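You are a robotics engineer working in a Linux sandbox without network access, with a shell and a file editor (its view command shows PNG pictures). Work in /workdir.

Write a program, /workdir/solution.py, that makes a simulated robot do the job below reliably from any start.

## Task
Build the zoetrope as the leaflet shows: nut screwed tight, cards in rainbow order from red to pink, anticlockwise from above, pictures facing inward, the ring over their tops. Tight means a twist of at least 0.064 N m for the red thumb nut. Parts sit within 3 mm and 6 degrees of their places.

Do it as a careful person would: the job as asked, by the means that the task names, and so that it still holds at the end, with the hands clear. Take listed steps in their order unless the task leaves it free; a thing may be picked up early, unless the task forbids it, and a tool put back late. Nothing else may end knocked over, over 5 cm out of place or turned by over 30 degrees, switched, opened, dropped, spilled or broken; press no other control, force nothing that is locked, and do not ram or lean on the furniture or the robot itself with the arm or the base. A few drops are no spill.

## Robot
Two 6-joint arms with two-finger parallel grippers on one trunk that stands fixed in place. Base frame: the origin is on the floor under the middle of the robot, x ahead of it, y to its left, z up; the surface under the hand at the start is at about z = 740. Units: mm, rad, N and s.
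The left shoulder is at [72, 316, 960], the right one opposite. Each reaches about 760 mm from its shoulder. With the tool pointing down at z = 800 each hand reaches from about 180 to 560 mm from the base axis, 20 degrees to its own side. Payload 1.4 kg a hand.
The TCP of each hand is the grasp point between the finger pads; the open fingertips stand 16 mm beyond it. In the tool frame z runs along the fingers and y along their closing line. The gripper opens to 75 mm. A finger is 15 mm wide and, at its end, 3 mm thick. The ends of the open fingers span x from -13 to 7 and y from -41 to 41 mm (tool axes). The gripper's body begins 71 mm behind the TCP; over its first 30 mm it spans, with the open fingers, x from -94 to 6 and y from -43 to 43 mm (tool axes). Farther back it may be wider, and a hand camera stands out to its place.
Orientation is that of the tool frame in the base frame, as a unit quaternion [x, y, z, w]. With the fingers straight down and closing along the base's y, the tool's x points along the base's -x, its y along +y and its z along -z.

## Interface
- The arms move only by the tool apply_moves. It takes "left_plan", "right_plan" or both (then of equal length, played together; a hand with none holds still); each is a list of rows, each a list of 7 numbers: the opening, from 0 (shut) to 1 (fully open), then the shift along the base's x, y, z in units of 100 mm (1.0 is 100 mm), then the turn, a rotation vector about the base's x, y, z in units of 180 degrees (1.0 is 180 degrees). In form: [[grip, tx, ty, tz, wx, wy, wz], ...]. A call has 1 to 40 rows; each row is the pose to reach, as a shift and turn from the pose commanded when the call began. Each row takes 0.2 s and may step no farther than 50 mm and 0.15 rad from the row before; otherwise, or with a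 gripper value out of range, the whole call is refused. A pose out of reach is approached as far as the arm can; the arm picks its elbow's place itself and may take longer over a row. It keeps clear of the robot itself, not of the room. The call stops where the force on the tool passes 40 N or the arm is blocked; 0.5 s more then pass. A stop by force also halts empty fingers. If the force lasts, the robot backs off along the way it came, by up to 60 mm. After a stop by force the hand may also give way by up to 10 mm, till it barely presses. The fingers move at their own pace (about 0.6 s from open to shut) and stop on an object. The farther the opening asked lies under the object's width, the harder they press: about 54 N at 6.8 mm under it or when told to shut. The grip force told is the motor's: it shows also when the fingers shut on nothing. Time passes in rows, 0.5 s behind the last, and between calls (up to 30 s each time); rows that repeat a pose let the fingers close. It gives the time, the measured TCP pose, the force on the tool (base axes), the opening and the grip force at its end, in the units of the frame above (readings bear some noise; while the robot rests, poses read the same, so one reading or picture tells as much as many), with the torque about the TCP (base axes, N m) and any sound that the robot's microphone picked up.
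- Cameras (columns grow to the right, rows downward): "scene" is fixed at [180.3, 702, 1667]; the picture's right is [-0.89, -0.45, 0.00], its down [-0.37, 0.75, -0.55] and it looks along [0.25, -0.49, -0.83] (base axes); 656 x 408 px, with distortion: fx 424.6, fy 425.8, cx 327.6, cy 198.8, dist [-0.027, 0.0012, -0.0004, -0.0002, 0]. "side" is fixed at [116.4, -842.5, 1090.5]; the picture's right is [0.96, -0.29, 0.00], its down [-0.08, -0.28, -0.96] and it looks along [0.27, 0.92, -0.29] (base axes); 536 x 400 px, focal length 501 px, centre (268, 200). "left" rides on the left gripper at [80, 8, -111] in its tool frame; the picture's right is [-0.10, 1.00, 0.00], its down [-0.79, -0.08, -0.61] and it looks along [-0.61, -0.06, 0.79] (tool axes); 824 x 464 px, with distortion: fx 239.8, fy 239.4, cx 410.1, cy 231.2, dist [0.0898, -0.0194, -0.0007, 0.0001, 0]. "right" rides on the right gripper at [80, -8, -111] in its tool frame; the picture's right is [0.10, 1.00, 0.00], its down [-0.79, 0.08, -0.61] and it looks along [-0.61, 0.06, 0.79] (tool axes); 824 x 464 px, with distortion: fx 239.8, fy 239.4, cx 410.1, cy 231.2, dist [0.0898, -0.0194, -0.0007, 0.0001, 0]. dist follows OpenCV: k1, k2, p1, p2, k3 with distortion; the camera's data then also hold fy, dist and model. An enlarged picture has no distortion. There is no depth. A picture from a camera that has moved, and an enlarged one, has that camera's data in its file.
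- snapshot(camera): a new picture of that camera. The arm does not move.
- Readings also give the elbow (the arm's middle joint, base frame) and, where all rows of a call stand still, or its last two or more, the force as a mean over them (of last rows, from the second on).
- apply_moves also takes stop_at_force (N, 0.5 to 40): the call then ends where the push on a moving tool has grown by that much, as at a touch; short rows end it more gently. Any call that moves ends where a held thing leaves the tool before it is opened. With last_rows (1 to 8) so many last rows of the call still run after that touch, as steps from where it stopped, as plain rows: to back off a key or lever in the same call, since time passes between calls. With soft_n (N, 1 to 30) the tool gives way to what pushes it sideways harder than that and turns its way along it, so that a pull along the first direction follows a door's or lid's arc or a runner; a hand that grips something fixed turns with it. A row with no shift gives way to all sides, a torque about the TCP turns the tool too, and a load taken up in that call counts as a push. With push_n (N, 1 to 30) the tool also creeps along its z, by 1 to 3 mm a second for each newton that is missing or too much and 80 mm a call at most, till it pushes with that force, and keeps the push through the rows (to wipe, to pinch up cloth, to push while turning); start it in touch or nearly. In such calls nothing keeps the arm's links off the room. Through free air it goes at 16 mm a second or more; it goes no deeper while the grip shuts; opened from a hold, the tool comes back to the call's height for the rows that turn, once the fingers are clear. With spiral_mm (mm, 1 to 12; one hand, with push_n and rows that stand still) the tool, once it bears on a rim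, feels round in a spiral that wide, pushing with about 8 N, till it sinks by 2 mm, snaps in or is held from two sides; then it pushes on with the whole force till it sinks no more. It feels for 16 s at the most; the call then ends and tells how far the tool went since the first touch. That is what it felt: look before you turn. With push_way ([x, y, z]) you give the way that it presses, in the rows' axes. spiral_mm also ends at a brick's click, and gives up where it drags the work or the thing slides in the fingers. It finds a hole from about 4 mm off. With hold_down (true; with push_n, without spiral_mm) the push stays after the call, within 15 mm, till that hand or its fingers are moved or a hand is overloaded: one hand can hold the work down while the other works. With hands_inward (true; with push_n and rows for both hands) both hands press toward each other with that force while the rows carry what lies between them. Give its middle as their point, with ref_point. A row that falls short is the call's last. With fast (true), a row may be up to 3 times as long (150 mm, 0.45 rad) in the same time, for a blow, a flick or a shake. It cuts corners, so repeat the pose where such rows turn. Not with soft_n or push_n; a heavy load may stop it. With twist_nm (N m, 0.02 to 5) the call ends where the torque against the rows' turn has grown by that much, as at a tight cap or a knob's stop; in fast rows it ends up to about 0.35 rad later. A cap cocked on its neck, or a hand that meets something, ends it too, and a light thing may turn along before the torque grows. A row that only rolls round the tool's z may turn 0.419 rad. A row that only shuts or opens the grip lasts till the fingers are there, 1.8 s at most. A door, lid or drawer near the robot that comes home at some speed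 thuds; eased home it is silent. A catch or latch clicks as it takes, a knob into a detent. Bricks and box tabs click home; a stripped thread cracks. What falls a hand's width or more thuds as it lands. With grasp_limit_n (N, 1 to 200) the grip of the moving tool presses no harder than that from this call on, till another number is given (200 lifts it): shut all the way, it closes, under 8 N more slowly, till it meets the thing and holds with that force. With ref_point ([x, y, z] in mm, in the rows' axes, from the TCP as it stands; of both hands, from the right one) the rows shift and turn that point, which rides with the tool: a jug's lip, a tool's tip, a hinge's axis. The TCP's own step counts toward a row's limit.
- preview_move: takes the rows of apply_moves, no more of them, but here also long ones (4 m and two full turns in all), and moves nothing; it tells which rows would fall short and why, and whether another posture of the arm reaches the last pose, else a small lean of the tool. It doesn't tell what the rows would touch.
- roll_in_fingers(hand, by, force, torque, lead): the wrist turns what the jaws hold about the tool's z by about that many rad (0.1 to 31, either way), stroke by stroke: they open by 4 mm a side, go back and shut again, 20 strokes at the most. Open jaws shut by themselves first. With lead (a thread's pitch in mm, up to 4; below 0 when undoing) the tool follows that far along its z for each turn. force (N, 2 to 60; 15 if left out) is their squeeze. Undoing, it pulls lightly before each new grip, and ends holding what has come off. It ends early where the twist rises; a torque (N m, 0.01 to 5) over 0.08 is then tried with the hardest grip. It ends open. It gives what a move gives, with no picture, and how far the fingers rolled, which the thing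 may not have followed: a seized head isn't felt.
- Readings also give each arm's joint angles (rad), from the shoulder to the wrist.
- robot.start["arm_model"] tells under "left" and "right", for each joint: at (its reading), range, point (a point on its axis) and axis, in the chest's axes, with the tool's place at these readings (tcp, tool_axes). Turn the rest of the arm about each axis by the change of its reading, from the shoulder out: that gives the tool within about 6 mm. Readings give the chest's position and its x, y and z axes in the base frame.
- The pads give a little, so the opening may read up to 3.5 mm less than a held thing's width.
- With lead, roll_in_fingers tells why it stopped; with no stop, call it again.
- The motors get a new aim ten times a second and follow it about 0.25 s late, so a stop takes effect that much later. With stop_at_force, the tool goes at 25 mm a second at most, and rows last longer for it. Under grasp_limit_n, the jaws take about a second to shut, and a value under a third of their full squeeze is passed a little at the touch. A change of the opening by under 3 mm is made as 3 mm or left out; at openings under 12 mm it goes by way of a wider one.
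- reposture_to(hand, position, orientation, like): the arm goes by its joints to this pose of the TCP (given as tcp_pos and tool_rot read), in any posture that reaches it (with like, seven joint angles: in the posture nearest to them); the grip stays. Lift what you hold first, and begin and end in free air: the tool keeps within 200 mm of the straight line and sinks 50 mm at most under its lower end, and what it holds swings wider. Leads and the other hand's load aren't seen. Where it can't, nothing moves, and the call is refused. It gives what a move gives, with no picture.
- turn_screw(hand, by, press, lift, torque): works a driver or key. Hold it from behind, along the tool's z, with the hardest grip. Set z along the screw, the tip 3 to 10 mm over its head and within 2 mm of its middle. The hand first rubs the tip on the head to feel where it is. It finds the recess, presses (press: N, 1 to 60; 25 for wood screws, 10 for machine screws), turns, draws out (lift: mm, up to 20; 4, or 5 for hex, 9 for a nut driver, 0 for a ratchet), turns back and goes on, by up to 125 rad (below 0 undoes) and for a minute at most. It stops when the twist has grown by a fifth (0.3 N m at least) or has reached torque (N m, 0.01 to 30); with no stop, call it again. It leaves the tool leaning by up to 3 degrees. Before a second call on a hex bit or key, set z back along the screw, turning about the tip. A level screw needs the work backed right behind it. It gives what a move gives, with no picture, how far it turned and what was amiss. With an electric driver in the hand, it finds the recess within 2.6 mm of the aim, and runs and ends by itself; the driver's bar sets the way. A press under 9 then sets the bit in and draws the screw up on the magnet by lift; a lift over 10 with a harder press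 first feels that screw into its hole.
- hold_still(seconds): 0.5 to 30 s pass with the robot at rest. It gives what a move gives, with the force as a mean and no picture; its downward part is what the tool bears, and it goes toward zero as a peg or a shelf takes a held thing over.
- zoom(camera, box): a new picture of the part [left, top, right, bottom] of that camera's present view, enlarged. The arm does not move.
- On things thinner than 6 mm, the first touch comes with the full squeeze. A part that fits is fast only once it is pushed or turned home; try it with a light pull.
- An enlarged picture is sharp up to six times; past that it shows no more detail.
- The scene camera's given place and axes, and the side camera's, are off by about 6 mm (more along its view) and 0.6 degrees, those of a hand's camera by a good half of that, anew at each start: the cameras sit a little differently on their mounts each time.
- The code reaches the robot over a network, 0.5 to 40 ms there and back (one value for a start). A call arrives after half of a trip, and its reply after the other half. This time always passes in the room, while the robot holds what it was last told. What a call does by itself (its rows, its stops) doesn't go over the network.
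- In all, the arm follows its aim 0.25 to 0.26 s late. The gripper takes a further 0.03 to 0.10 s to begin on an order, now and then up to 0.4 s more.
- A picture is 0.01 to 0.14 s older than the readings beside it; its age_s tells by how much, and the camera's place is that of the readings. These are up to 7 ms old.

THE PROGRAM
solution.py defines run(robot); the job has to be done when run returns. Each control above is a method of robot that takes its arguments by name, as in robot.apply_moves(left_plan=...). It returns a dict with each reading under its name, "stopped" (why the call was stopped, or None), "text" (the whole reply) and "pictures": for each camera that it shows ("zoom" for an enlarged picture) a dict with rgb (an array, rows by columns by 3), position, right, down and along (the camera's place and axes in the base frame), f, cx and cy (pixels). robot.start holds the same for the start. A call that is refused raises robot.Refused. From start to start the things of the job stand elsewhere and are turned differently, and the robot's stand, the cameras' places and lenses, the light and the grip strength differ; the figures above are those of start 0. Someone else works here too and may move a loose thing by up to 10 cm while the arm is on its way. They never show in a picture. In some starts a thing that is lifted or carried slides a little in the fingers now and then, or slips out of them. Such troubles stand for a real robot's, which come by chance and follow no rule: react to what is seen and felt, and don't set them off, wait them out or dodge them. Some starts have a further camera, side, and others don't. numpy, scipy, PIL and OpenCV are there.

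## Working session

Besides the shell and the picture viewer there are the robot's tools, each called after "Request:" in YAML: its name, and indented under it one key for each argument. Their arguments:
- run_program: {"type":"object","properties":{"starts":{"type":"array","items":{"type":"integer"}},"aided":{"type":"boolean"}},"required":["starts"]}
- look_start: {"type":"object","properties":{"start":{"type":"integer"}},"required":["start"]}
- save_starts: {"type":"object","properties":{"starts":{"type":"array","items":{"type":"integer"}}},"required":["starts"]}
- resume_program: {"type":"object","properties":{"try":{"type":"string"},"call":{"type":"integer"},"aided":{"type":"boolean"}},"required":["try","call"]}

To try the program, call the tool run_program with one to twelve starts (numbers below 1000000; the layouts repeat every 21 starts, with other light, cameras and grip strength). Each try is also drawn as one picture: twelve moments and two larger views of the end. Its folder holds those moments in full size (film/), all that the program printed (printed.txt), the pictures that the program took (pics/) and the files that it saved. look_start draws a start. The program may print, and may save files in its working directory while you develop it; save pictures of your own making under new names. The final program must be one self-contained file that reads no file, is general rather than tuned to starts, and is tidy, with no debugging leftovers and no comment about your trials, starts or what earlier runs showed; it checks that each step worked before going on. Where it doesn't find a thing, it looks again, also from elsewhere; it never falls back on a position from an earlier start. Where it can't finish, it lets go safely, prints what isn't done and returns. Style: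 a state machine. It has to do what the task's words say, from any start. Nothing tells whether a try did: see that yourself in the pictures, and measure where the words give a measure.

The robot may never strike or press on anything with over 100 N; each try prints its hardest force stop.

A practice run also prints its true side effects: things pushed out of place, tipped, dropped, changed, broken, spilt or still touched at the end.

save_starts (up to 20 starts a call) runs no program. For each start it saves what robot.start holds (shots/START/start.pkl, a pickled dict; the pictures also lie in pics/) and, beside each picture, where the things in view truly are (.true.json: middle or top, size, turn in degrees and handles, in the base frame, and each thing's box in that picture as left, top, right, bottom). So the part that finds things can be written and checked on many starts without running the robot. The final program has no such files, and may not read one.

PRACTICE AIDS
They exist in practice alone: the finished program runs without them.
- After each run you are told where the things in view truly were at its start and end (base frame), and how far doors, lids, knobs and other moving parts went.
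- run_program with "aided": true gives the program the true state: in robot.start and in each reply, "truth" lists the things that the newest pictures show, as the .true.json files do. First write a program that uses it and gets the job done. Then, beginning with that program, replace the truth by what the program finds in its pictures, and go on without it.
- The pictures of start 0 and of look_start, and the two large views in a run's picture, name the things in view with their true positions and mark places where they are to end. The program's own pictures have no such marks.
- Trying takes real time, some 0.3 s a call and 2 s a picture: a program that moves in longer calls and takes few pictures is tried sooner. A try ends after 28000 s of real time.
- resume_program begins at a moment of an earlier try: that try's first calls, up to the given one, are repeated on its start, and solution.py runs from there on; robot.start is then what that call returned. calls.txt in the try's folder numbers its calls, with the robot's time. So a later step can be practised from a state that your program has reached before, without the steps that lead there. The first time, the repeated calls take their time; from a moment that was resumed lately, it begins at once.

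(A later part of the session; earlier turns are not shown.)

View /workdir/tmp/m.png

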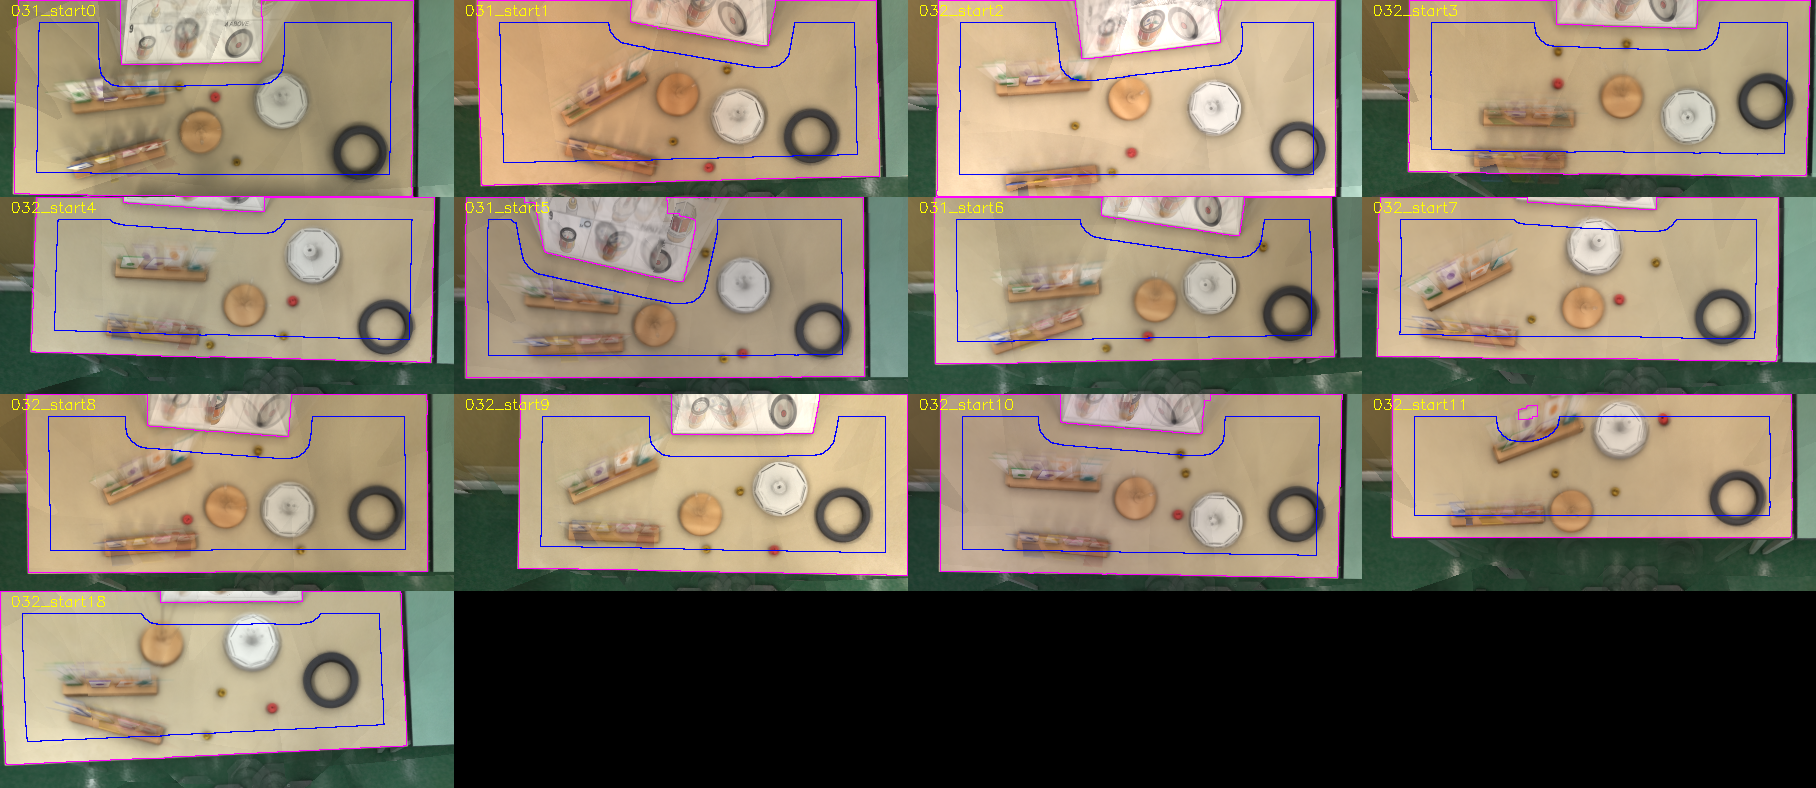

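```bash
cd /workdir && wc -l src/*.py && cat src/00_head.py src/10_arm.py
```

```text
   120 src/00_head.py
   323 src/10_arm.py
   256 src/20_picture.py
   150 src/25_shapes.py
   191 src/30_chart.py
   137 src/40_calibration.py
   202 src/50_bench.py
   198 src/55_hands.py
   601 src/60_job.py
  2178 total
"""Builds the zoetrope of the leaflet with two soft arms and their hand cameras.

The program surveys the table, calibrates both arms on what it sees, and then runs a
state machine through the leaflet's steps. Every pick and every fit is aimed by a
close look and checked afterwards. Units are mm, rad and N, in the base frame.
"""
import functools
import itertools
import math

import cv2
import numpy as np
from scipy.optimize import linear_sum_assignment
from scipy.spatial import ConvexHull

DEG = math.pi / 180
TABLE = 740.0
UP = np.array([0.0, 0.0, 1.0])


class Trouble(Exception):
    """A step did not work out."""


# ---------------------------------------------------------------- rigid motions

def turn(vector):
    """Rotation matrix of a rotation vector."""
    return cv2.Rodrigues(np.array(vector, float))[0]


def turn_vector(matrix):
    """Rotation vector of a rotation matrix."""
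    axis = np.array([matrix[2, 1] - matrix[1, 2], matrix[0, 2] - matrix[2, 0],
                     matrix[1, 0] - matrix[0, 1]]) / 2
    sine, cosine = np.linalg.norm(axis), (np.trace(matrix) - 1) / 2
    if sine < 1e-4 and cosine < 0:
        return cv2.Rodrigues(np.array(matrix))[0].ravel()
    return axis * (math.atan2(sine, cosine) / sine) if sine > 1e-12 else axis


def frame(position=(0, 0, 0), rotation=None):
    """4 x 4 pose from a position and a rotation matrix."""
    pose = np.eye(4)
    pose[:3, 3] = position
    if rotation is not None:
        pose[:3, :3] = rotation
    return pose


def upright(x, y, z=TABLE, yaw=0.0):
    return frame((x, y, z), turn((0, 0, yaw)))


def inverse(pose):
    return np.linalg.inv(pose)


def carry(pose, points):
    """Points given in a frame, as seen from outside it."""
    return np.asarray(points, float) @ pose[:3, :3].T + pose[:3, 3]


def shifted(pose, shift):
    return frame(shift) @ pose


def raised(pose, height):
    return shifted(pose, height * UP)


def nudge(step):
    """Pose of a small motion given as shift and rotation vector."""
    return frame(step[:3], turn(step[3:6]))


def into_frame(pose):
    """Matrix that turns a small motion of a frame into one of a frame at `pose` within it."""
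    rotation, skew = pose[:3, :3].T, np.cross(np.eye(3), pose[:3, 3])
    return np.block([[rotation, -rotation @ skew], [np.zeros((3, 3)), rotation]])


def difference(start, end):
    """Shift and rotation vector from one pose to another, in the outer axes."""
    return np.r_[end[:3, 3] - start[:3, 3], turn_vector(end[:3, :3] @ start[:3, :3].T)]


def blend(start, end, share):
    step = difference(start, end) * share
    return frame(start[:3, 3] + step[:3], turn(step[3:]) @ start[:3, :3])


def heading(vector):
    return math.atan2(vector[1], vector[0])


def wrap(angle, period=2 * math.pi):
    return (angle + period / 2) % period - period / 2


def apart(a, b):
    """Level distance between two points."""
    return math.hypot(a[0] - b[0], a[1] - b[1])


def lean(pose):
    """Angle between a frame's z and the vertical."""
    return math.acos(min(1.0, pose[2, 2]))


def level(pose, z=None):
    """The upright pose nearest to another."""
    return upright(*pose[:2, 3], pose[2, 3] if z is None else z, heading(pose[:3, 0]))


def tool_axes(facing, tilt=0.0, roll=0.0):
    """Fingers down with the camera looking along `facing`, tips tilted that way, then rolled."""
    return turn((0, 0, facing)) @ turn((0, -tilt, 0)) @ turn((0, 0, roll)) @ np.diag([-1.0, 1, -1])


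# ---------------------------------------------------------------- the hand's shape

TIP = 16.0
PAD_X = -1.0
FULL_OPENING = 75.0


class Hull:
    """A convex solid that tells how far points are outside it."""

    def __init__(self, corners):
        self.corners = np.array(corners, float)
        self.planes = np.unique(ConvexHull(self.corners).equations.round(4), axis=0)

    def distance(self, points):
        return (points @ self.planes[:, :-1].T + self.planes[:, -1]).max(-1)

    def hides(self, eye, points, margin):
        """Which points are behind the solid, grown by a margin, for an eye outside it."""
        start, end = (p @ self.planes[:, :-1].T + self.planes[:, -1] - margin for p in (eye, points))
        crossing = start / (start - end + 1e-9)
        enters = np.where(start > 0, np.where(end < 0, crossing, 1), 0).max(-1)
        return enters < np.where((start <= 0) & (end > 0), crossing, 1).min(-1)


def box_corners(*spans):
    return np.array(list(itertools.product(*spans)), float)


def finger_corners(opening):
    """Corner sets of the tips and roots of both fingers, in the tool frame."""
    sections = [(TIP, -7.1, 2.9), (-11.2, -30.0, 7.8), (-58.0, -70.0, 28.0)]
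    levels = [box_corners((back, 5.5), (opening / 2, opening / 2 + thick), (z,))
              for z, back, thick in sections]
    return [np.vstack(levels[i:i + 2]) * (1, side, 1) for side in (-1, 1) for i in (0, 1)]


def body_corners(opening):
    wide = max(45.0, opening / 2 + 30)
    return box_corners((-94, 7), (-wide, wide), (-101, -57))


@functools.lru_cache(maxsize=None)
def hand_solids(opening):
    """The hand as convex solids: fingers, body, wrist, camera and its bar."""
    rest = [box_corners((-90, 0), (-45, 45), (-260, -100)),
            box_corners((62, 108), (-24, 24), (-140, -96)),
            box_corners((0, 70), (-14, 14), (-130, -108))]
    return [Hull(c) for c in finger_corners(opening) + [body_corners(opening)] + rest]


# ---------------------------------------------------------------- one arm

JOINTS = [0, 1, 3, 4, 5, 6]
LEAST_ELBOW = 0.35
# Spread of the calibration terms: joint zeros, mount shift and turn, sag, camera turn, tool shift.
FAULT_SPREAD = np.r_[[2 * DEG] * 6, [8.0] * 3, [1 * DEG] * 3, [0.5 * DEG] * 3,
                     [0.35 * DEG] * 3, [1.0] * 3]
USUAL_SAG = np.array([0.2, 0.6, 0.5]) * DEG
JOINT_STIFFNESS = np.array([400, 400, 400, 10, 10, 10]) * 1000.0


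def quaternion_matrix(quaternion):
    x, y, z, w = np.array(quaternion, float) / np.linalg.norm(quaternion)
    skew = np.array([[0, -z, y], [z, 0, -x], [-y, x, 0]])
    return np.eye(3) + 2 * w * skew + 2 * skew @ skew


def nearest_rotation(matrix):
    u, _, vt = np.linalg.svd(np.array(matrix, float))
    return u @ vt


class Arm:
    """Kinematics, calibration, motion and camera of one arm.

    `chain` gives poses as the robot reads them, `tool` where the fingers truly are.
    """

    def __init__(self, robot, name):
        self.robot, self.name = robot, name
        model, chest = robot.start["arm_model"][name], np.array(robot.start["chest position"])
        self.zero = np.array(model["at"])[JOINTS]
        self.limits = np.array(model["range"])[JOINTS] + (0.03, -0.03)
        self.limits[2, 0] = LEAST_ELBOW
        self.pivots = np.array(model["point"])[JOINTS] + chest
        self.axes = np.array(model["axis"])[JOINTS]
        self.axes /= np.linalg.norm(self.axes, axis=1)[:, None]
        self.home = frame(model["tcp"] + chest, nearest_rotation(model["tool_axes"]).T)
        self.base = self.pivots[0]
        self.side = math.copysign(1, self.base[1])
        self.faults = np.zeros(len(FAULT_SPREAD))
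        self.read(robot.start)
        self.aim, self.grip = self.joints.copy(), self.opening
        self.lens = Picture(robot.start["pictures"][name])
        self.mount = inverse(self.chain(self.joints)[0]) @ self.lens.read_pose
        self.camera_shift = np.zeros(3)
        self.load, self.hold, self.way_out, self.parked = None, None, None, False
        self.table_tone = np.array([0.1, 0.24, 4.9])

    # -- kinematics

    def chain(self, joints):
        """Tool pose, joint axes and joint points of the ideal arm."""
        pose, axes, pivots = np.eye(4), [], []
        for axis, pivot, angle in zip(self.axes, self.pivots, joints - self.zero):
            axes.append(pose[:3, :3] @ axis)
            pivots.append(carry(pose, pivot))
            rotation = turn(axis * angle)
            pose = pose @ frame(pivot - rotation @ pivot, rotation)
        return pose @ self.home, np.array(axes), np.array(pivots)

    def tool(self, joints, faults=None):
        """True tool pose at these joint readings."""
        faults = self.faults if faults is None else faults
        pivots = self.chain(joints)[2]
        outward = pivots[1, :2] - self.base[:2]
        levers = (pivots[5, :2] - pivots[1:4, :2]) @ outward / np.linalg.norm(outward)
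        bent = joints + faults[:6] + np.r_[0, (USUAL_SAG + faults[12:15]) * levers / 400, 0, 0]
        mounting = frame(self.base) @ nudge(faults[6:12]) @ frame(-self.base)
        return mounting @ self.chain(bent)[0] @ frame(faults[18:21])

    def camera_in_tool(self, faults=None):
        faults = self.faults if faults is None else faults
        return frame(TIP * UP, turn(faults[15:18])) @ shifted(self.mount, self.camera_shift - TIP * UP)

    def solve(self, pose, seed=None, as_read=False):
        """Joint readings that bring the tool to a pose, or None where it is out of reach."""
        joints = self.first_guess(pose) if seed is None else seed.copy()
        weights = np.array([1, 1, 1, 200, 200, 200.0])
        low, high = (-np.inf, np.inf) if as_read else self.limits.T
        last = np.inf
        for count in range(30):
            ideal, axes, pivots = self.chain(joints)
            error = difference(ideal if as_read else self.tool(joints), pose) * weights
            size = np.linalg.norm(error)
            if size < 0.02:
                return joints
            if count > 5 and size > 0.9 * last:
                break
            last = size
            jacobian = np.vstack([np.cross(axes, ideal[:3, 3] - pivots).T, axes.T]) * weights[:, None]
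            step = np.linalg.solve(jacobian.T @ jacobian + 9 * np.eye(6), jacobian.T @ error)
            joints = np.clip(joints + step * min(1, 0.5 / np.abs(step).max()), low, high)
        return joints if as_read else None

    def first_guess(self, pose):
        wrist = carry(pose, (-44, 0, -200))
        joints = np.array([heading(wrist - self.base) * self.axes[0, 2], 0.6, 1.3, 1.0, math.pi / 2, 0])
        ideal, axes, _ = self.chain(joints)
        rest = ideal[:3, :3].T @ pose[:3, :3]
        roll = math.atan2(rest[1, 0] - rest[0, 1], rest[0, 0] + rest[1, 1])
        joints[5] = np.clip(roll * np.sign(axes[5] @ ideal[:3, 2]), -2, 2)
        return joints

    def bearing(self, point):
        return heading(np.asarray(point)[:2] - self.base[:2])

    def distance(self, point):
        return apart(point, self.base)

    def polar(self, bearing, radius, z, tilt=0.0, roll=0.0, swivel=0.0):
        """A tool pose given round the arm's base; `swivel` turns the tilted tool about the vertical."""
        position = (self.base[0] + radius * math.cos(bearing), self.base[1] + radius * math.sin(bearing), z)
        return frame(position, tool_axes(bearing + swivel, tilt, roll))

    # -- readings

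    def read(self, reply):
        name = self.name
        pose = frame(reply[name + "_tcp_pos"], quaternion_matrix(reply[name + "_tool_rot"]))
        self.joints = self.solve(pose, np.array(reply[name + "_joint angles"])[JOINTS], as_read=True)
        self.opening = reply[name + "_opening"]

    @property
    def pose(self):
        return self.tool(self.joints)

    @property
    def aimed(self):
        return self.tool(self.aim)

    # -- motion

    def play(self, path, grip=None, **options):
        """Runs through joint readings, one a row. Tells whether a twist that was asked for stopped it."""
        self.grip = self.grip if grip is None else grip
        for first in range(0, len(path), 40):
            part, origin = path[first:first + 40], self.chain(self.aim)[0]
            steps = [difference(origin, self.chain(joints)[0]) for joints in part]
            rows = [[min(1.0, self.grip / FULL_OPENING), *(s[:3] / 100), *(s[3:] / math.pi)] for s in steps]
            try:
                reply = self.robot.apply_moves(**{self.name + "_plan": np.array(rows).tolist()}, **options)
            except self.robot.Refused as refusal:
                raise Trouble(f"a move of the {self.name} arm was refused: {refusal}") from None
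            self.read(reply)
            self.aim = (self.joints if reply["stopped"] else part[-1]).copy()
            if reply["stopped"] and "twist_nm" in options:
                return True
            if reply["stopped"]:
                raise Trouble(f"the {self.name} arm was stopped: {reply['stopped']}")
        return False

    def paced(self, start, along, count):
        """At least `count` rows along a path from share 0 to 1, eased at both ends."""
        count = max(1, math.ceil(count))
        while True:
            times = np.arange(1, count + 1) / count
            path = [along(t - 0.3 * math.sin(2 * math.pi * t) / (2 * math.pi)) for t in times]
            poses = [self.chain(joints)[0] for joints in [start] + path]
            steps = np.array([difference(a, b) for a, b in zip(poses, poses[1:])])
            if np.linalg.norm(steps[:, :3], axis=1).max() < 48 and np.linalg.norm(steps[:, 3:], axis=1).max() < 0.145:
                return path
            if count > 200:
                raise Trouble(f"the {self.name} arm has no smooth way")
            count = math.ceil(count * 1.2)

    def following(self, poses, seed=None):
        """Joint readings for tool poses that lie close to each other."""
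        path = [self.aim if seed is None else seed]
        for pose in poses:
            path.append(self.solve(pose, path[-1]))
            if path[-1] is None:
                raise Trouble(f"the {self.name} arm cannot reach along its way")
        return path[1:]

    def line(self, goal, pace):
        """Rows of a straight move from the aimed pose; `pace` is in mm a row."""
        start, step = self.aimed, difference(self.aimed, goal)
        count = 1.3 * max(np.linalg.norm(step[:3]) / pace, np.linalg.norm(step[3:]) / min(0.12, pace / 100))
        return self.paced(self.aim, lambda share: self.following([blend(start, goal, share)])[0], count)

    def move(self, goal, pace=12.0, grip=None):
        self.play(self.line(goal, pace), grip)

    def move_by(self, shift, pace=8.0, grip=None):
        self.move(shifted(self.aimed, shift), pace, grip)

    def steer(self, goal, pace=8.0):
        """Moves so that the tool itself, which trails its aim, comes to a pose."""
        step, aimed = difference(self.pose, goal), self.aimed
        self.move(frame(aimed[:3, 3] + step[:3], turn(step[3:]) @ aimed[:3, :3]), pace)

    def settle(self, goal, within=0.8):
        for _ in range(3):
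            step = difference(self.pose, goal)
            if np.linalg.norm(step[:3]) < within and np.linalg.norm(step[3:]) < within * DEG:
                return
            self.steer(goal)

    def swivel(self, axis, in_tool, start, end, pace, grip=None, **options):
        """Turns about the z of a frame, which lies at `in_tool` in the tool; `pace` is in rad a row."""
        angles = np.linspace(start, end, math.ceil(abs(end - start) / pace) + 1)
        poses = [axis @ upright(0, 0, 0, angle) @ inverse(in_tool) for angle in angles]
        approach = self.line(poses[0], 8.0)
        return self.play(approach + self.following(poses[1:], approach[-1]), grip, **options)

    def pressing(self, joints, force):
        """The aim at which the soft joints, held at these readings, press the fingertips on with a force."""
        pose, axes, pivots = self.chain(joints)
        return joints + np.cross(axes, carry(pose, TIP * UP) - pivots) @ force / JOINT_STIFFNESS

    def catch_up(self):
        """A stop leaves the aim unknown. In free air it is where the tool is."""
        step = difference(self.aimed, self.pose)
        if np.linalg.norm(step[:3]) > 4 or np.linalg.norm(step[3:]) > 1.5 * DEG:
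            self.aim = self.joints.copy()

    @property
    def held_up(self):
        """How far the tool stands above its aim."""
        return self.pose[2, 3] - self.aimed[2, 3]

    def drawn_in(self, pose, seed=None):
        """Joint readings for a pose, drawn toward the base as far as the reach demands."""
        inward = np.r_[self.base[:2] - pose[:2, 3], 0] / self.distance(pose[:3, 3])
        for pull in range(0, 260, 15):
            joints = self.solve(shifted(pose, pull * inward), seed)
            if joints is not None:
                return joints
        return self.aim if seed is None else seed

    def above(self, joints, height):
        pose = self.tool(joints)
        return self.drawn_in(raised(pose, height - pose[2, 3]), joints) if height > pose[2, 3] else joints

    def through(self, stations, pace=38.0):
        """Rows from the aimed joint readings by way of others."""
        path = [self.aim]
        for station in stations:
            start = path[-1]
            step = difference(self.chain(start)[0], self.chain(station)[0])
            count = 1.3 * max(np.linalg.norm(step[:3]) / pace, np.linalg.norm(step[3:]) / 0.14)
            if count > 0.01:
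                path += self.paced(start, lambda share: start + share * (station - start), count + 1)
        return path[1:]

    def set_grip(self, opening, **options):
        self.play([self.aim], opening, **options)

    # -- camera

    def snapshot(self):
        return self.placed(self.robot.snapshot(camera=self.name)["pictures"][self.name])

    def close_up(self, points):
        """An enlarged picture that holds these points."""
        seen = carry(inverse(self.pose @ self.camera_in_tool()), points)
        pixels = self.lens.pixels(seen)
        size = np.array([self.lens.width, self.lens.height], float)
        half = size / 2 * np.clip((np.ptp(pixels, axis=0) / size).max(), 1 / 6, 0.8)
        middle = np.clip((pixels.min(0) + pixels.max(0)) / 2, half, size - half)
        box = [int(v) for v in np.r_[middle - half, middle + half].round()]
        return self.placed(self.robot.zoom(camera=self.name, box=box)["pictures"]["zoom"])

    def placed(self, data):
        picture = Picture(data)
        picture.arm, picture.opening = self, self.opening
        picture.joints = self.solve(picture.read_pose @ inverse(self.mount), self.joints, as_read=True)
        picture.locate()
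        return picture
```

```bash
cd /workdir && cat src/20_picture.py src/25_shapes.py
```

```text
# ---------------------------------------------------------------- pictures and edges

# Ways in which the colour changes when an outline is crossed outward. Weights that sum
# to zero act on logarithms, so shadows and colour casts do not show in them.
LIGHTER = np.array([1, 1, 1]) / 3
WARMER = np.array([1.0, 0, -1])
LESS_RED = np.array([-1.0, 1, 0])
WIDEST_VIEW = 1.8


class Picture:
    """A picture from a hand camera, with its lens and its pose."""

    def __init__(self, data):
        self.image = cv2.GaussianBlur(data["rgb"].astype(np.float32), (0, 0), 0.7)
        self.height, self.width = self.image.shape[:2]
        self.read_pose = frame(data["position"], nearest_rotation([data[k] for k in ("right", "down", "along")]).T)
        self.focal = np.array([data["f"], data.get("fy", data["f"])])
        self.centre = np.array([data["cx"], data["cy"]]) - 0.5
        self.distortion = data.get("dist", [0] * 5)

    def locate(self):
        """Works out the true pose and what the hand hides, by the arm's present calibration."""
        in_tool = self.arm.camera_in_tool()
        self.tool = self.arm.tool(self.joints)
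        self.pose = self.tool @ in_tool
        self.blind, self.screens = [], []
        for corners in finger_corners(self.opening) + [body_corners(self.opening)]:
            seen = carry(inverse(in_tool), corners)
            self.blind.append(Hull(seen[:, :2] / seen[:, 2:]))

    def screened_by(self, things, subject=None):
        """Leaves out from now on what these things hide. The subject's main body hides nothing."""
        self.screens = [(solid, inverse(thing.pose) @ self.pose) for thing in things
                        for solid in thing.kind.solids[thing.kind.bodies if thing is subject else 0:]]
        return self

    def pixels(self, seen):
        """Pixel positions of points in the camera's frame."""
        depth = np.maximum(seen[..., 2], 1.0)
        x, y = seen[..., 0] / depth, seen[..., 1] / depth
        k1, k2, p1, p2, k3 = self.distortion
        r2 = x * x + y * y
        capped = np.minimum(r2, WIDEST_VIEW ** 2)
        gain = 1 + capped * (k1 + capped * (k2 + capped * k3))
        bent = [x * gain + 2 * p1 * x * y + p2 * (r2 + 2 * x * x), y * gain + p1 * (r2 + 2 * y * y) + 2 * p2 * x * y]
        return np.stack(bent, -1) * self.focal + self.centre

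    def pixel_of(self, point):
        return self.pixels(carry(inverse(self.pose), point))

    def on_table(self, pixel, z=TABLE + 8):
        """The point at a height that shows at a pixel."""
        slopes = np.zeros(2)
        for _ in range(20):
            slopes += (pixel - self.pixels(np.r_[slopes, 1] * 100)) / self.focal * 0.8
        ray = self.pose[:3, :3] @ np.r_[slopes, 1]
        return self.pose[:3, 3] + ray * (z - self.pose[2, 3]) / min(ray[2], -0.05)

    def shows(self, seen, margin=0.015):
        """Which points in the camera's frame are in the picture and not behind the hand."""
        slopes = seen[..., :2] / np.maximum(seen[..., 2:], 1.0)
        pixels = self.pixels(seen)
        shown = (seen[..., 2] > 20) & (np.linalg.norm(slopes, axis=-1) < WIDEST_VIEW)
        shown &= ((pixels > 3) & (pixels < (self.width - 4, self.height - 4))).all(-1)
        for hull in self.blind if margin is not None else []:
            shown &= hull.distance(slopes) > margin
        for solid, camera in self.screens:
            shown &= ~solid.hides(camera[:3, 3], carry(camera, seen), 1.2)
        return shown

    def sample(self, pixels):
        grid = pixels.reshape(len(pixels), -1, 2).astype(np.float32)
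        colours = cv2.remap(self.image, grid, None, cv2.INTER_LINEAR, borderMode=cv2.BORDER_REPLICATE)
        return colours.reshape(*pixels.shape[:-1], 3)

    def colours(self, points):
        """Logarithmic colours at points of the room, and which of them are in view."""
        seen = carry(inverse(self.pose), points)
        return np.log(self.sample(self.pixels(seen)) + 6), self.shows(seen)

    def edge_offsets(self, pixels, normals, change, reach):
        """Distance to the best edge along each normal, and that edge's strength."""
        places = np.arange(-reach - 1.5, reach + 1.51, 0.5)
        across = pixels[:, None] + places[None, :, None] * normals[:, None]
        along = (normals[:, ::-1] * (1, -1))[:, None]
        profile = sum(self.sample(across + k * along) for k in (-1, 0, 1)) / 3
        if abs(change.sum()) < 1e-6:
            signal = np.log(profile + 10) @ change
        else:
            signal = profile @ change
            signal /= np.abs(signal).max(1, keepdims=True) + 10
        slope, places = (signal[:, 3:] - signal[:, :-3]) / 1.5, (places[3:] + places[:-3]) / 2
        before, peak, after = slope[:, :-2], slope[:, 1:-1], slope[:, 2:]
        strength = np.where((peak >= before) & (peak >= after), peak, 0)
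        offsets = places[1:-1] + 0.25 * (before - after) / np.minimum(before - 2 * peak + after, -1e-9)
        best = np.arange(len(pixels)), np.argmax(strength * np.exp(-0.5 * (places[1:-1] / (1.2 * reach)) ** 2), 1)
        return offsets[best], strength[best]


class Outline:
    """Points on an edge of a thing, their tangents, a point on the inner side, and the colour change."""

    def __init__(self, points, tangents, inner, change):
        self.points, self.change = np.array(points, float), change
        self.tangents = np.broadcast_to(np.array(tangents, float), self.points.shape)
        self.inner = np.broadcast_to(np.array(inner, float), self.points.shape)

    def only(self, keep):
        return Outline(self.points[keep], self.tangents[keep], self.inner[keep], self.change)


def joined(outlines):
    parts = [np.vstack([getattr(o, key) for o in outlines]) for key in ("points", "tangents", "inner")]
    return Outline(*parts, outlines[0].change)


def segment(start, end, count, inner, change, margin=0.1):
    start, end = np.array(start, float), np.array(end, float)
    shares = np.linspace(margin, 1 - margin, count)[:, None] if count > 1 else np.array([[0.5]])
    return Outline(start + shares * (end - start), (end - start) / np.linalg.norm(end - start), inner, change)


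def ring_points(radius, z, count, phase=0.0):
    angles = phase + (np.arange(count) + 0.5) * 2 * math.pi / count
    return np.c_[radius * np.cos(angles), radius * np.sin(angles), np.broadcast_to(z, count)]


def circle(radius, z, count, change):
    points = ring_points(radius, z, count)
    return Outline(points, np.cross(UP, points) / radius, (0, 0, z), change)


def turned(profile, eye, count, change):
    """Contour of a turned shape. Its profile runs up the outside, as corners (radius, z)."""
    profile, parts = np.array(profile, float), []
    spokes = ring_points(1, 0, count, heading(eye))
    runs = np.diff(profile, axis=0)
    normals = [run[1] * spokes - run[0] * UP for run in runs / np.linalg.norm(runs, axis=1)[:, None]]
    for (radius, z), before, after in zip(profile[1:], normals, normals[1:]):
        points = radius * spokes + z * UP
        on_contour = ((eye - points) * before).sum(1) * ((eye - points) * after).sum(1) < 0
        parts.append(Outline(points, np.cross(UP, spokes), points - before - after, change).only(on_contour))
    return joined(parts)


def box_contour(size, eye, counts, change, odd_face=None):
    """Contour of a box that stands on the origin, leaving out a face of another colour."""
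    half = np.array(size) / 2
    middle, parts = half * UP, []
    faces = {(axis, side): side * half[axis] * np.eye(3)[axis] for axis in range(3) for side in (-1, 1)}
    shown = [(axis, side) for axis, side in faces
             if side * (eye - middle)[axis] > half[axis] and (axis, side) != odd_face]
    for face, other in itertools.product(shown, faces):
        if other not in shown and other[0] != face[0]:
            axis = 3 - face[0] - other[0]
            point, run = middle + faces[face] + faces[other], faces[axis, 1]
            parts.append(segment(point - run, point + run, counts[axis], middle + faces[face], change,
                                 0.05 if half[axis] > 5 else 0.35))
    return joined(parts)


class Sighting:
    """Points of one thing, and the lines in one picture on which they were seen."""

    def __init__(self, picture, points, targets, normals, expected=0):
        self.picture, self.expected = picture, expected
        self.points, self.targets, self.normals = points, targets, normals

    @classmethod
    def of_edges(cls, picture, in_camera, outlines, reach, margin=0.015):
        found, expected = [(np.zeros((0, 3)), np.zeros((0, 2)), np.zeros((0, 2)))], 0
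        for outline in outlines(inverse(in_camera)[:3, 3]):
            outline = outline.only(picture.shows(carry(in_camera, outline.points), margin))
            if not len(outline.points):
                continue
            expected += len(outline.points)
            pixels, ahead, inner = (picture.pixels(carry(in_camera, p)) for p in (
                outline.points, outline.points + 0.2 * outline.tangents, outline.inner))
            normals = (ahead - pixels)[:, ::-1] * (1, -1)
            normals /= np.linalg.norm(normals, axis=1)[:, None] + 1e-9
            normals *= np.sign(((pixels - inner) * normals).sum(1))[:, None]
            offsets, strength = picture.edge_offsets(pixels, normals, outline.change, reach)
            keep = strength > 0.018
            found.append((outline.points[keep], (pixels + offsets[:, None] * normals)[keep], normals[keep]))
        return cls(picture, *(np.vstack(part) for part in zip(*found)), expected)

    @classmethod
    def of_middle(cls, picture, pixel):
        return cls(picture, np.array([8 * UP] * 2), np.array([pixel] * 2), np.eye(2))

    def misses(self, in_camera, shift=0.0):
        return ((self.picture.pixels(carry(in_camera, self.points) + shift) - self.targets) * self.normals).sum(1)

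    def normal_equations(self, in_camera, tolerance):
        """Robust least squares for a small motion of the thing in its own frame."""
        misses = self.misses(in_camera)
        slopes = np.stack([self.misses(in_camera, 0.05 * in_camera[:3, k]) - misses for k in range(3)], 1) / 0.05
        jacobian = np.c_[slopes, np.cross(self.points, slopes)]
        weights = 1 / (1 + (misses / tolerance) ** 2) ** 2 / (1 + len(misses) / 30) / max(0.4, tolerance / 2) ** 2
        return jacobian.T @ (jacobian * weights[:, None]), jacobian.T @ (misses * weights)

    def pulled(self, in_camera, step, prior, tolerances):
        """The small motion of the thing that suits the lines best, starting from `step`."""
        for tolerance in tolerances:
            matrix, vector = self.normal_equations(in_camera @ nudge(step), tolerance)
            step = step - np.linalg.solve(matrix + prior, vector + prior @ step)
        return step

    def hits(self, in_camera, within):
        return int((np.abs(self.misses(in_camera)) < within).sum())


def firmness(spread, pivot):
    """Weights against small motions of a thing whose pose is good to `spread` at a point of it."""
    scaled = into_frame(frame(pivot)) / np.array(spread, float)[:, None]
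    return scaled.T @ scaled


class Fit:
    """Pose of a thing by its edges, from a guess that is good to `spread` along the thing's axes.

    The edges are sought within `reach` mm of the guess, then of places round it. `share` is
    the part of them that was met.
    """

    def __init__(self, picture, guess, outlines, spread, reach, margin=0.015, camera=None, pivot=(0, 0, 0)):
        in_camera = inverse(picture.pose if camera is None else camera) @ guess
        middle = np.vstack([outline.points for outline in outlines(inverse(in_camera)[:3, 3])]).mean(0)
        scale = picture.focal[0] / np.linalg.norm(carry(in_camera, middle))
        prior, self.share = firmness(spread, pivot), -1.0
        for start in [np.zeros(3), *ring_points(reach, 0, 8, math.pi / 8)]:
            step = np.r_[start @ in_camera[:3, :3], 0, 0, 0]
            for pixels in np.geomspace(max(3.0, reach * scale * (0.6 if start.any() else 1)), 2.5, 5):
                sighting = Sighting.of_edges(picture, in_camera @ nudge(step), outlines, pixels, margin)
                step = sighting.pulled(in_camera, step, prior, (pixels, pixels / 2, pixels / 3))
            share = sighting.hits(in_camera @ nudge(step), max(1.2, 0.3 * scale)) / max(8, sighting.expected)
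            if share > self.share + 0.08:
                self.pose, self.step, self.share = guess @ nudge(step), step, share
            if self.share > 0.85:
                break


def finger_outlines(opening):
    """Contour of both fingers as their own camera sees them."""
    parts = []
    for side in (-1, 1):
        def at(x, thick, z):
            return x, side * (opening / 2 + thick), z
        runs = [(at(5.44, 0.6, TIP), at(5.44, 2.2, TIP), 3), (at(5.44, 2.78, TIP), at(5.37, 7.67, -11.2), 10),
                (at(5.37, 7.67, -11.2), at(5.45, 21.73, -45), 8), (at(4.5, 0, TIP), at(-6, 0, 15.9), 5),
                (at(-7.05, 0, 15.87), at(-30.3, 0.52, -12), 10)]
        parts += [segment(a, b, count, at(0, 2, -5), LIGHTER) for a, b, count in runs]
    return lambda eye: [joined(parts)]


# ---------------------------------------------------------------- the parts' shapes
# Each part's frame has its origin under its middle and z up. A card's picture faces its y.

SLOT_APOTHEM, SLOT_LENGTH, SLOT_WIDTH, SLOT_DEPTH, DISC_TOP = 67.1, 46.6, 3.2, 15.0, 17.9
RACK_SIZE, RACK_SLOTS, RACK_FLOOR, RACK_PLAY = (270.0, 50.0, 18.0), (-99.0, -33.0, 33.0, 99.0), 5.0, 7 * DEG
CARD_SIZE = (46.0, 2.75, 85.0)
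SPINDLE_TIP = 115.0


def stand_outlines(eye):
    return [turned([(0, 0), (60.8, 0), (62, 1.2), (62, 12.4), (60.8, 13.6), (14, 28)], eye, 48, -WARMER)]


def turntable_outlines(eye):
    return [turned([(0, 0), (76, 0), (77, 1), (77, 16.8), (75.9, 17.9), (0, 17.9)], eye, 48, WARMER)]


def slot_pose(index):
    """A slot's mouth in the turntable's frame, turned as its card is to stand."""
    return upright(0, 0, DISC_TOP, index * math.pi / 4) @ upright(SLOT_APOTHEM, 0, 0, math.pi / 2)


def slot_outlines(indices):
    corners = np.array([(-1, -1, 0), (1, -1, 0), (1, 1, 0), (-1, 1, 0)]) * (SLOT_LENGTH / 2, SLOT_WIDTH / 2, 0)
    outline = joined([segment(*carry(slot_pose(index), corners[[i, i - 1]]), (2, 8)[i % 2], slot_pose(index)[:3, 3],
                              LIGHTER, (0.35, 0.04)[i % 2]) for index in indices for i in range(4)])
    return lambda eye: [outline]


def ring_outlines(eye):
    return [turned([(68, 0), (79, 0), (79.5, 0.5), (79.5, 15), (78.5, 16), (59.5, 16), (58.6, 15.1), (58.6, 0),
                    (68, 0)], eye, 48, LIGHTER)]


def collar_outlines(eye):
    return [turned([(0, 0), (10.1, 0), (10.75, 0.65), (10.75, 11.35), (10.1, 12), (0, 12)], eye, 24, -WARMER)]


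def nut_outlines(eye):
    return [turned([(0, 4.7), (13.35, 4.7), (13.35, 12.9), (12.65, 14), (0, 14)], eye, 64, LESS_RED)]


def rack_outlines(eye):
    return [box_contour(RACK_SIZE, eye, (16, 4, 2), -WARMER)]


def card_outlines(change):
    return lambda eye: [box_contour(CARD_SIZE, eye, (10, 3, 16), change, (1, 1))]


def drum(*profile):
    """A convex turned shape, given its corners as (radius, z)."""
    return Hull(np.vstack([ring_points(1.02 * radius, z, 16) for radius, z in profile]))


def block(length, width, height):
    return Hull(box_corners((-length / 2, length / 2), (-width / 2, width / 2), (0, height)))


def hoop(inner, outer, height):
    """A ring as convex pieces."""
    rims = [ring_points(radius, z, 12) for radius in (inner, 1.03 * outer) for z in (0, height)]
    return [Hull([rim[i - k] for rim in rims for k in (0, 1)]) for i in range(12)]


def lathe(*profile):
    """Points on a turned shape, given its corners as (radius, z)."""
    points = []
    for start, end in zip(profile, profile[1:]):
        for radius, z in np.linspace(start, end, 2 + int(math.dist(start, end) / 8)):
            points.append(ring_points(radius, z, max(6, int(radius))))
    return np.vstack(points)


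def slab(length, width, height):
    """Points on the top and the sides of a box that stands on the origin."""
    spans = [np.linspace(low, high, 2 + int((high - low) / 8))
             for low, high in ((-length / 2, length / 2), (-width / 2, width / 2), (0, height))]
    points = box_corners(*spans)
    return points[(np.abs(points) >= np.array([length / 2, width / 2, height]) - 0.01).any(1)]


class Kind:
    """How a kind of thing looks and how it is held.

    The first `bodies` of its solids carry its outlines. The fingers close on `width`,
    with their tips at the height `floor`.
    """

    def __init__(self, material, radii, outlines, surface, solids, width=0.0, floor=0.0, bodies=1):
        self.material, (self.inner, self.outer) = material, radii
        self.outlines, self.surface, self.solids, self.bodies = outlines, surface, solids, bodies
        self.width, self.floor = width, floor
        self.height = surface[:, 2].max()
        self.corners = np.vstack([solid.corners for solid in solids])


KINDS = {
    "stand": Kind("wood", (0, 62), stand_outlines,
                  lathe((62, 0), (62, 13), (14, 28), (14, 40), (4, 40), (4, SPINDLE_TIP)),
                  [drum((62, 0), (62, 13), (14, 28)), drum((14, 28), (14, 40)), drum((4, 40), (4, SPINDLE_TIP))],
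                  8, 75),
    "turntable": Kind("white", (0, 77), turntable_outlines, lathe((77, 0), (77, 18), (16, 18), (16, 40), (4, 40)),
                      [drum((77, 0), (77, 18)), drum((16, 18), (16, 40))], 32, 22),
    "ring": Kind("black", (58, 80), ring_outlines, lathe((58, 0), (58, 16), (80, 16), (80, 0)),
                 hoop(58, 80, 16), 21, 3, bodies=12),
    "collar": Kind("brass", (3, 11), collar_outlines, lathe((11, 0), (11, 12), (4, 12)),
                   [drum((11, 0), (11, 12))], 22, 3),
    "nut": Kind("red", (0, 14), nut_outlines, lathe((9, 0), (14, 4), (14, 14), (3, 14)),
                [drum((9, 0), (14, 4), (14, 14))], 28, 4),
    "rack": Kind("wood", (0, 137), rack_outlines, slab(*RACK_SIZE), [block(*RACK_SIZE)]),
    "card": Kind(None, (0, 23), None, slab(*CARD_SIZE), [block(*CARD_SIZE)], 3, 65),
}


class Thing:
    """A thing and its pose. The things of one `group` stand on each other and move as one."""

    def __init__(self, name, pose):
        self.name, self.kind, self.pose = name, KINDS[name], pose
        self.label, self.colour, self.group = name, None, [self]

    @property
    def place(self):
        return self.pose[:3, 3]

    @property
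    def resting(self):
        """Its pose, with its group set upright on the table."""
        return level(self.pose, TABLE + self.place[2] - self.group[0].place[2])

    @property
    def surface(self):
        return carry(self.pose, self.kind.surface)

    def move_to(self, pose):
        motion = pose @ inverse(self.pose)
        for member in self.group:
            member.pose = motion @ member.pose

    def leave(self):
        if self is not self.group[0]:
            self.group.remove(self)
            self.group = [self]

    def join(self, other, pose):
        """Comes to stand on another thing, at a pose in that one's frame."""
        self.leave()
        self.pose, self.group = other.pose @ pose, other.group
        self.group.append(self)
```

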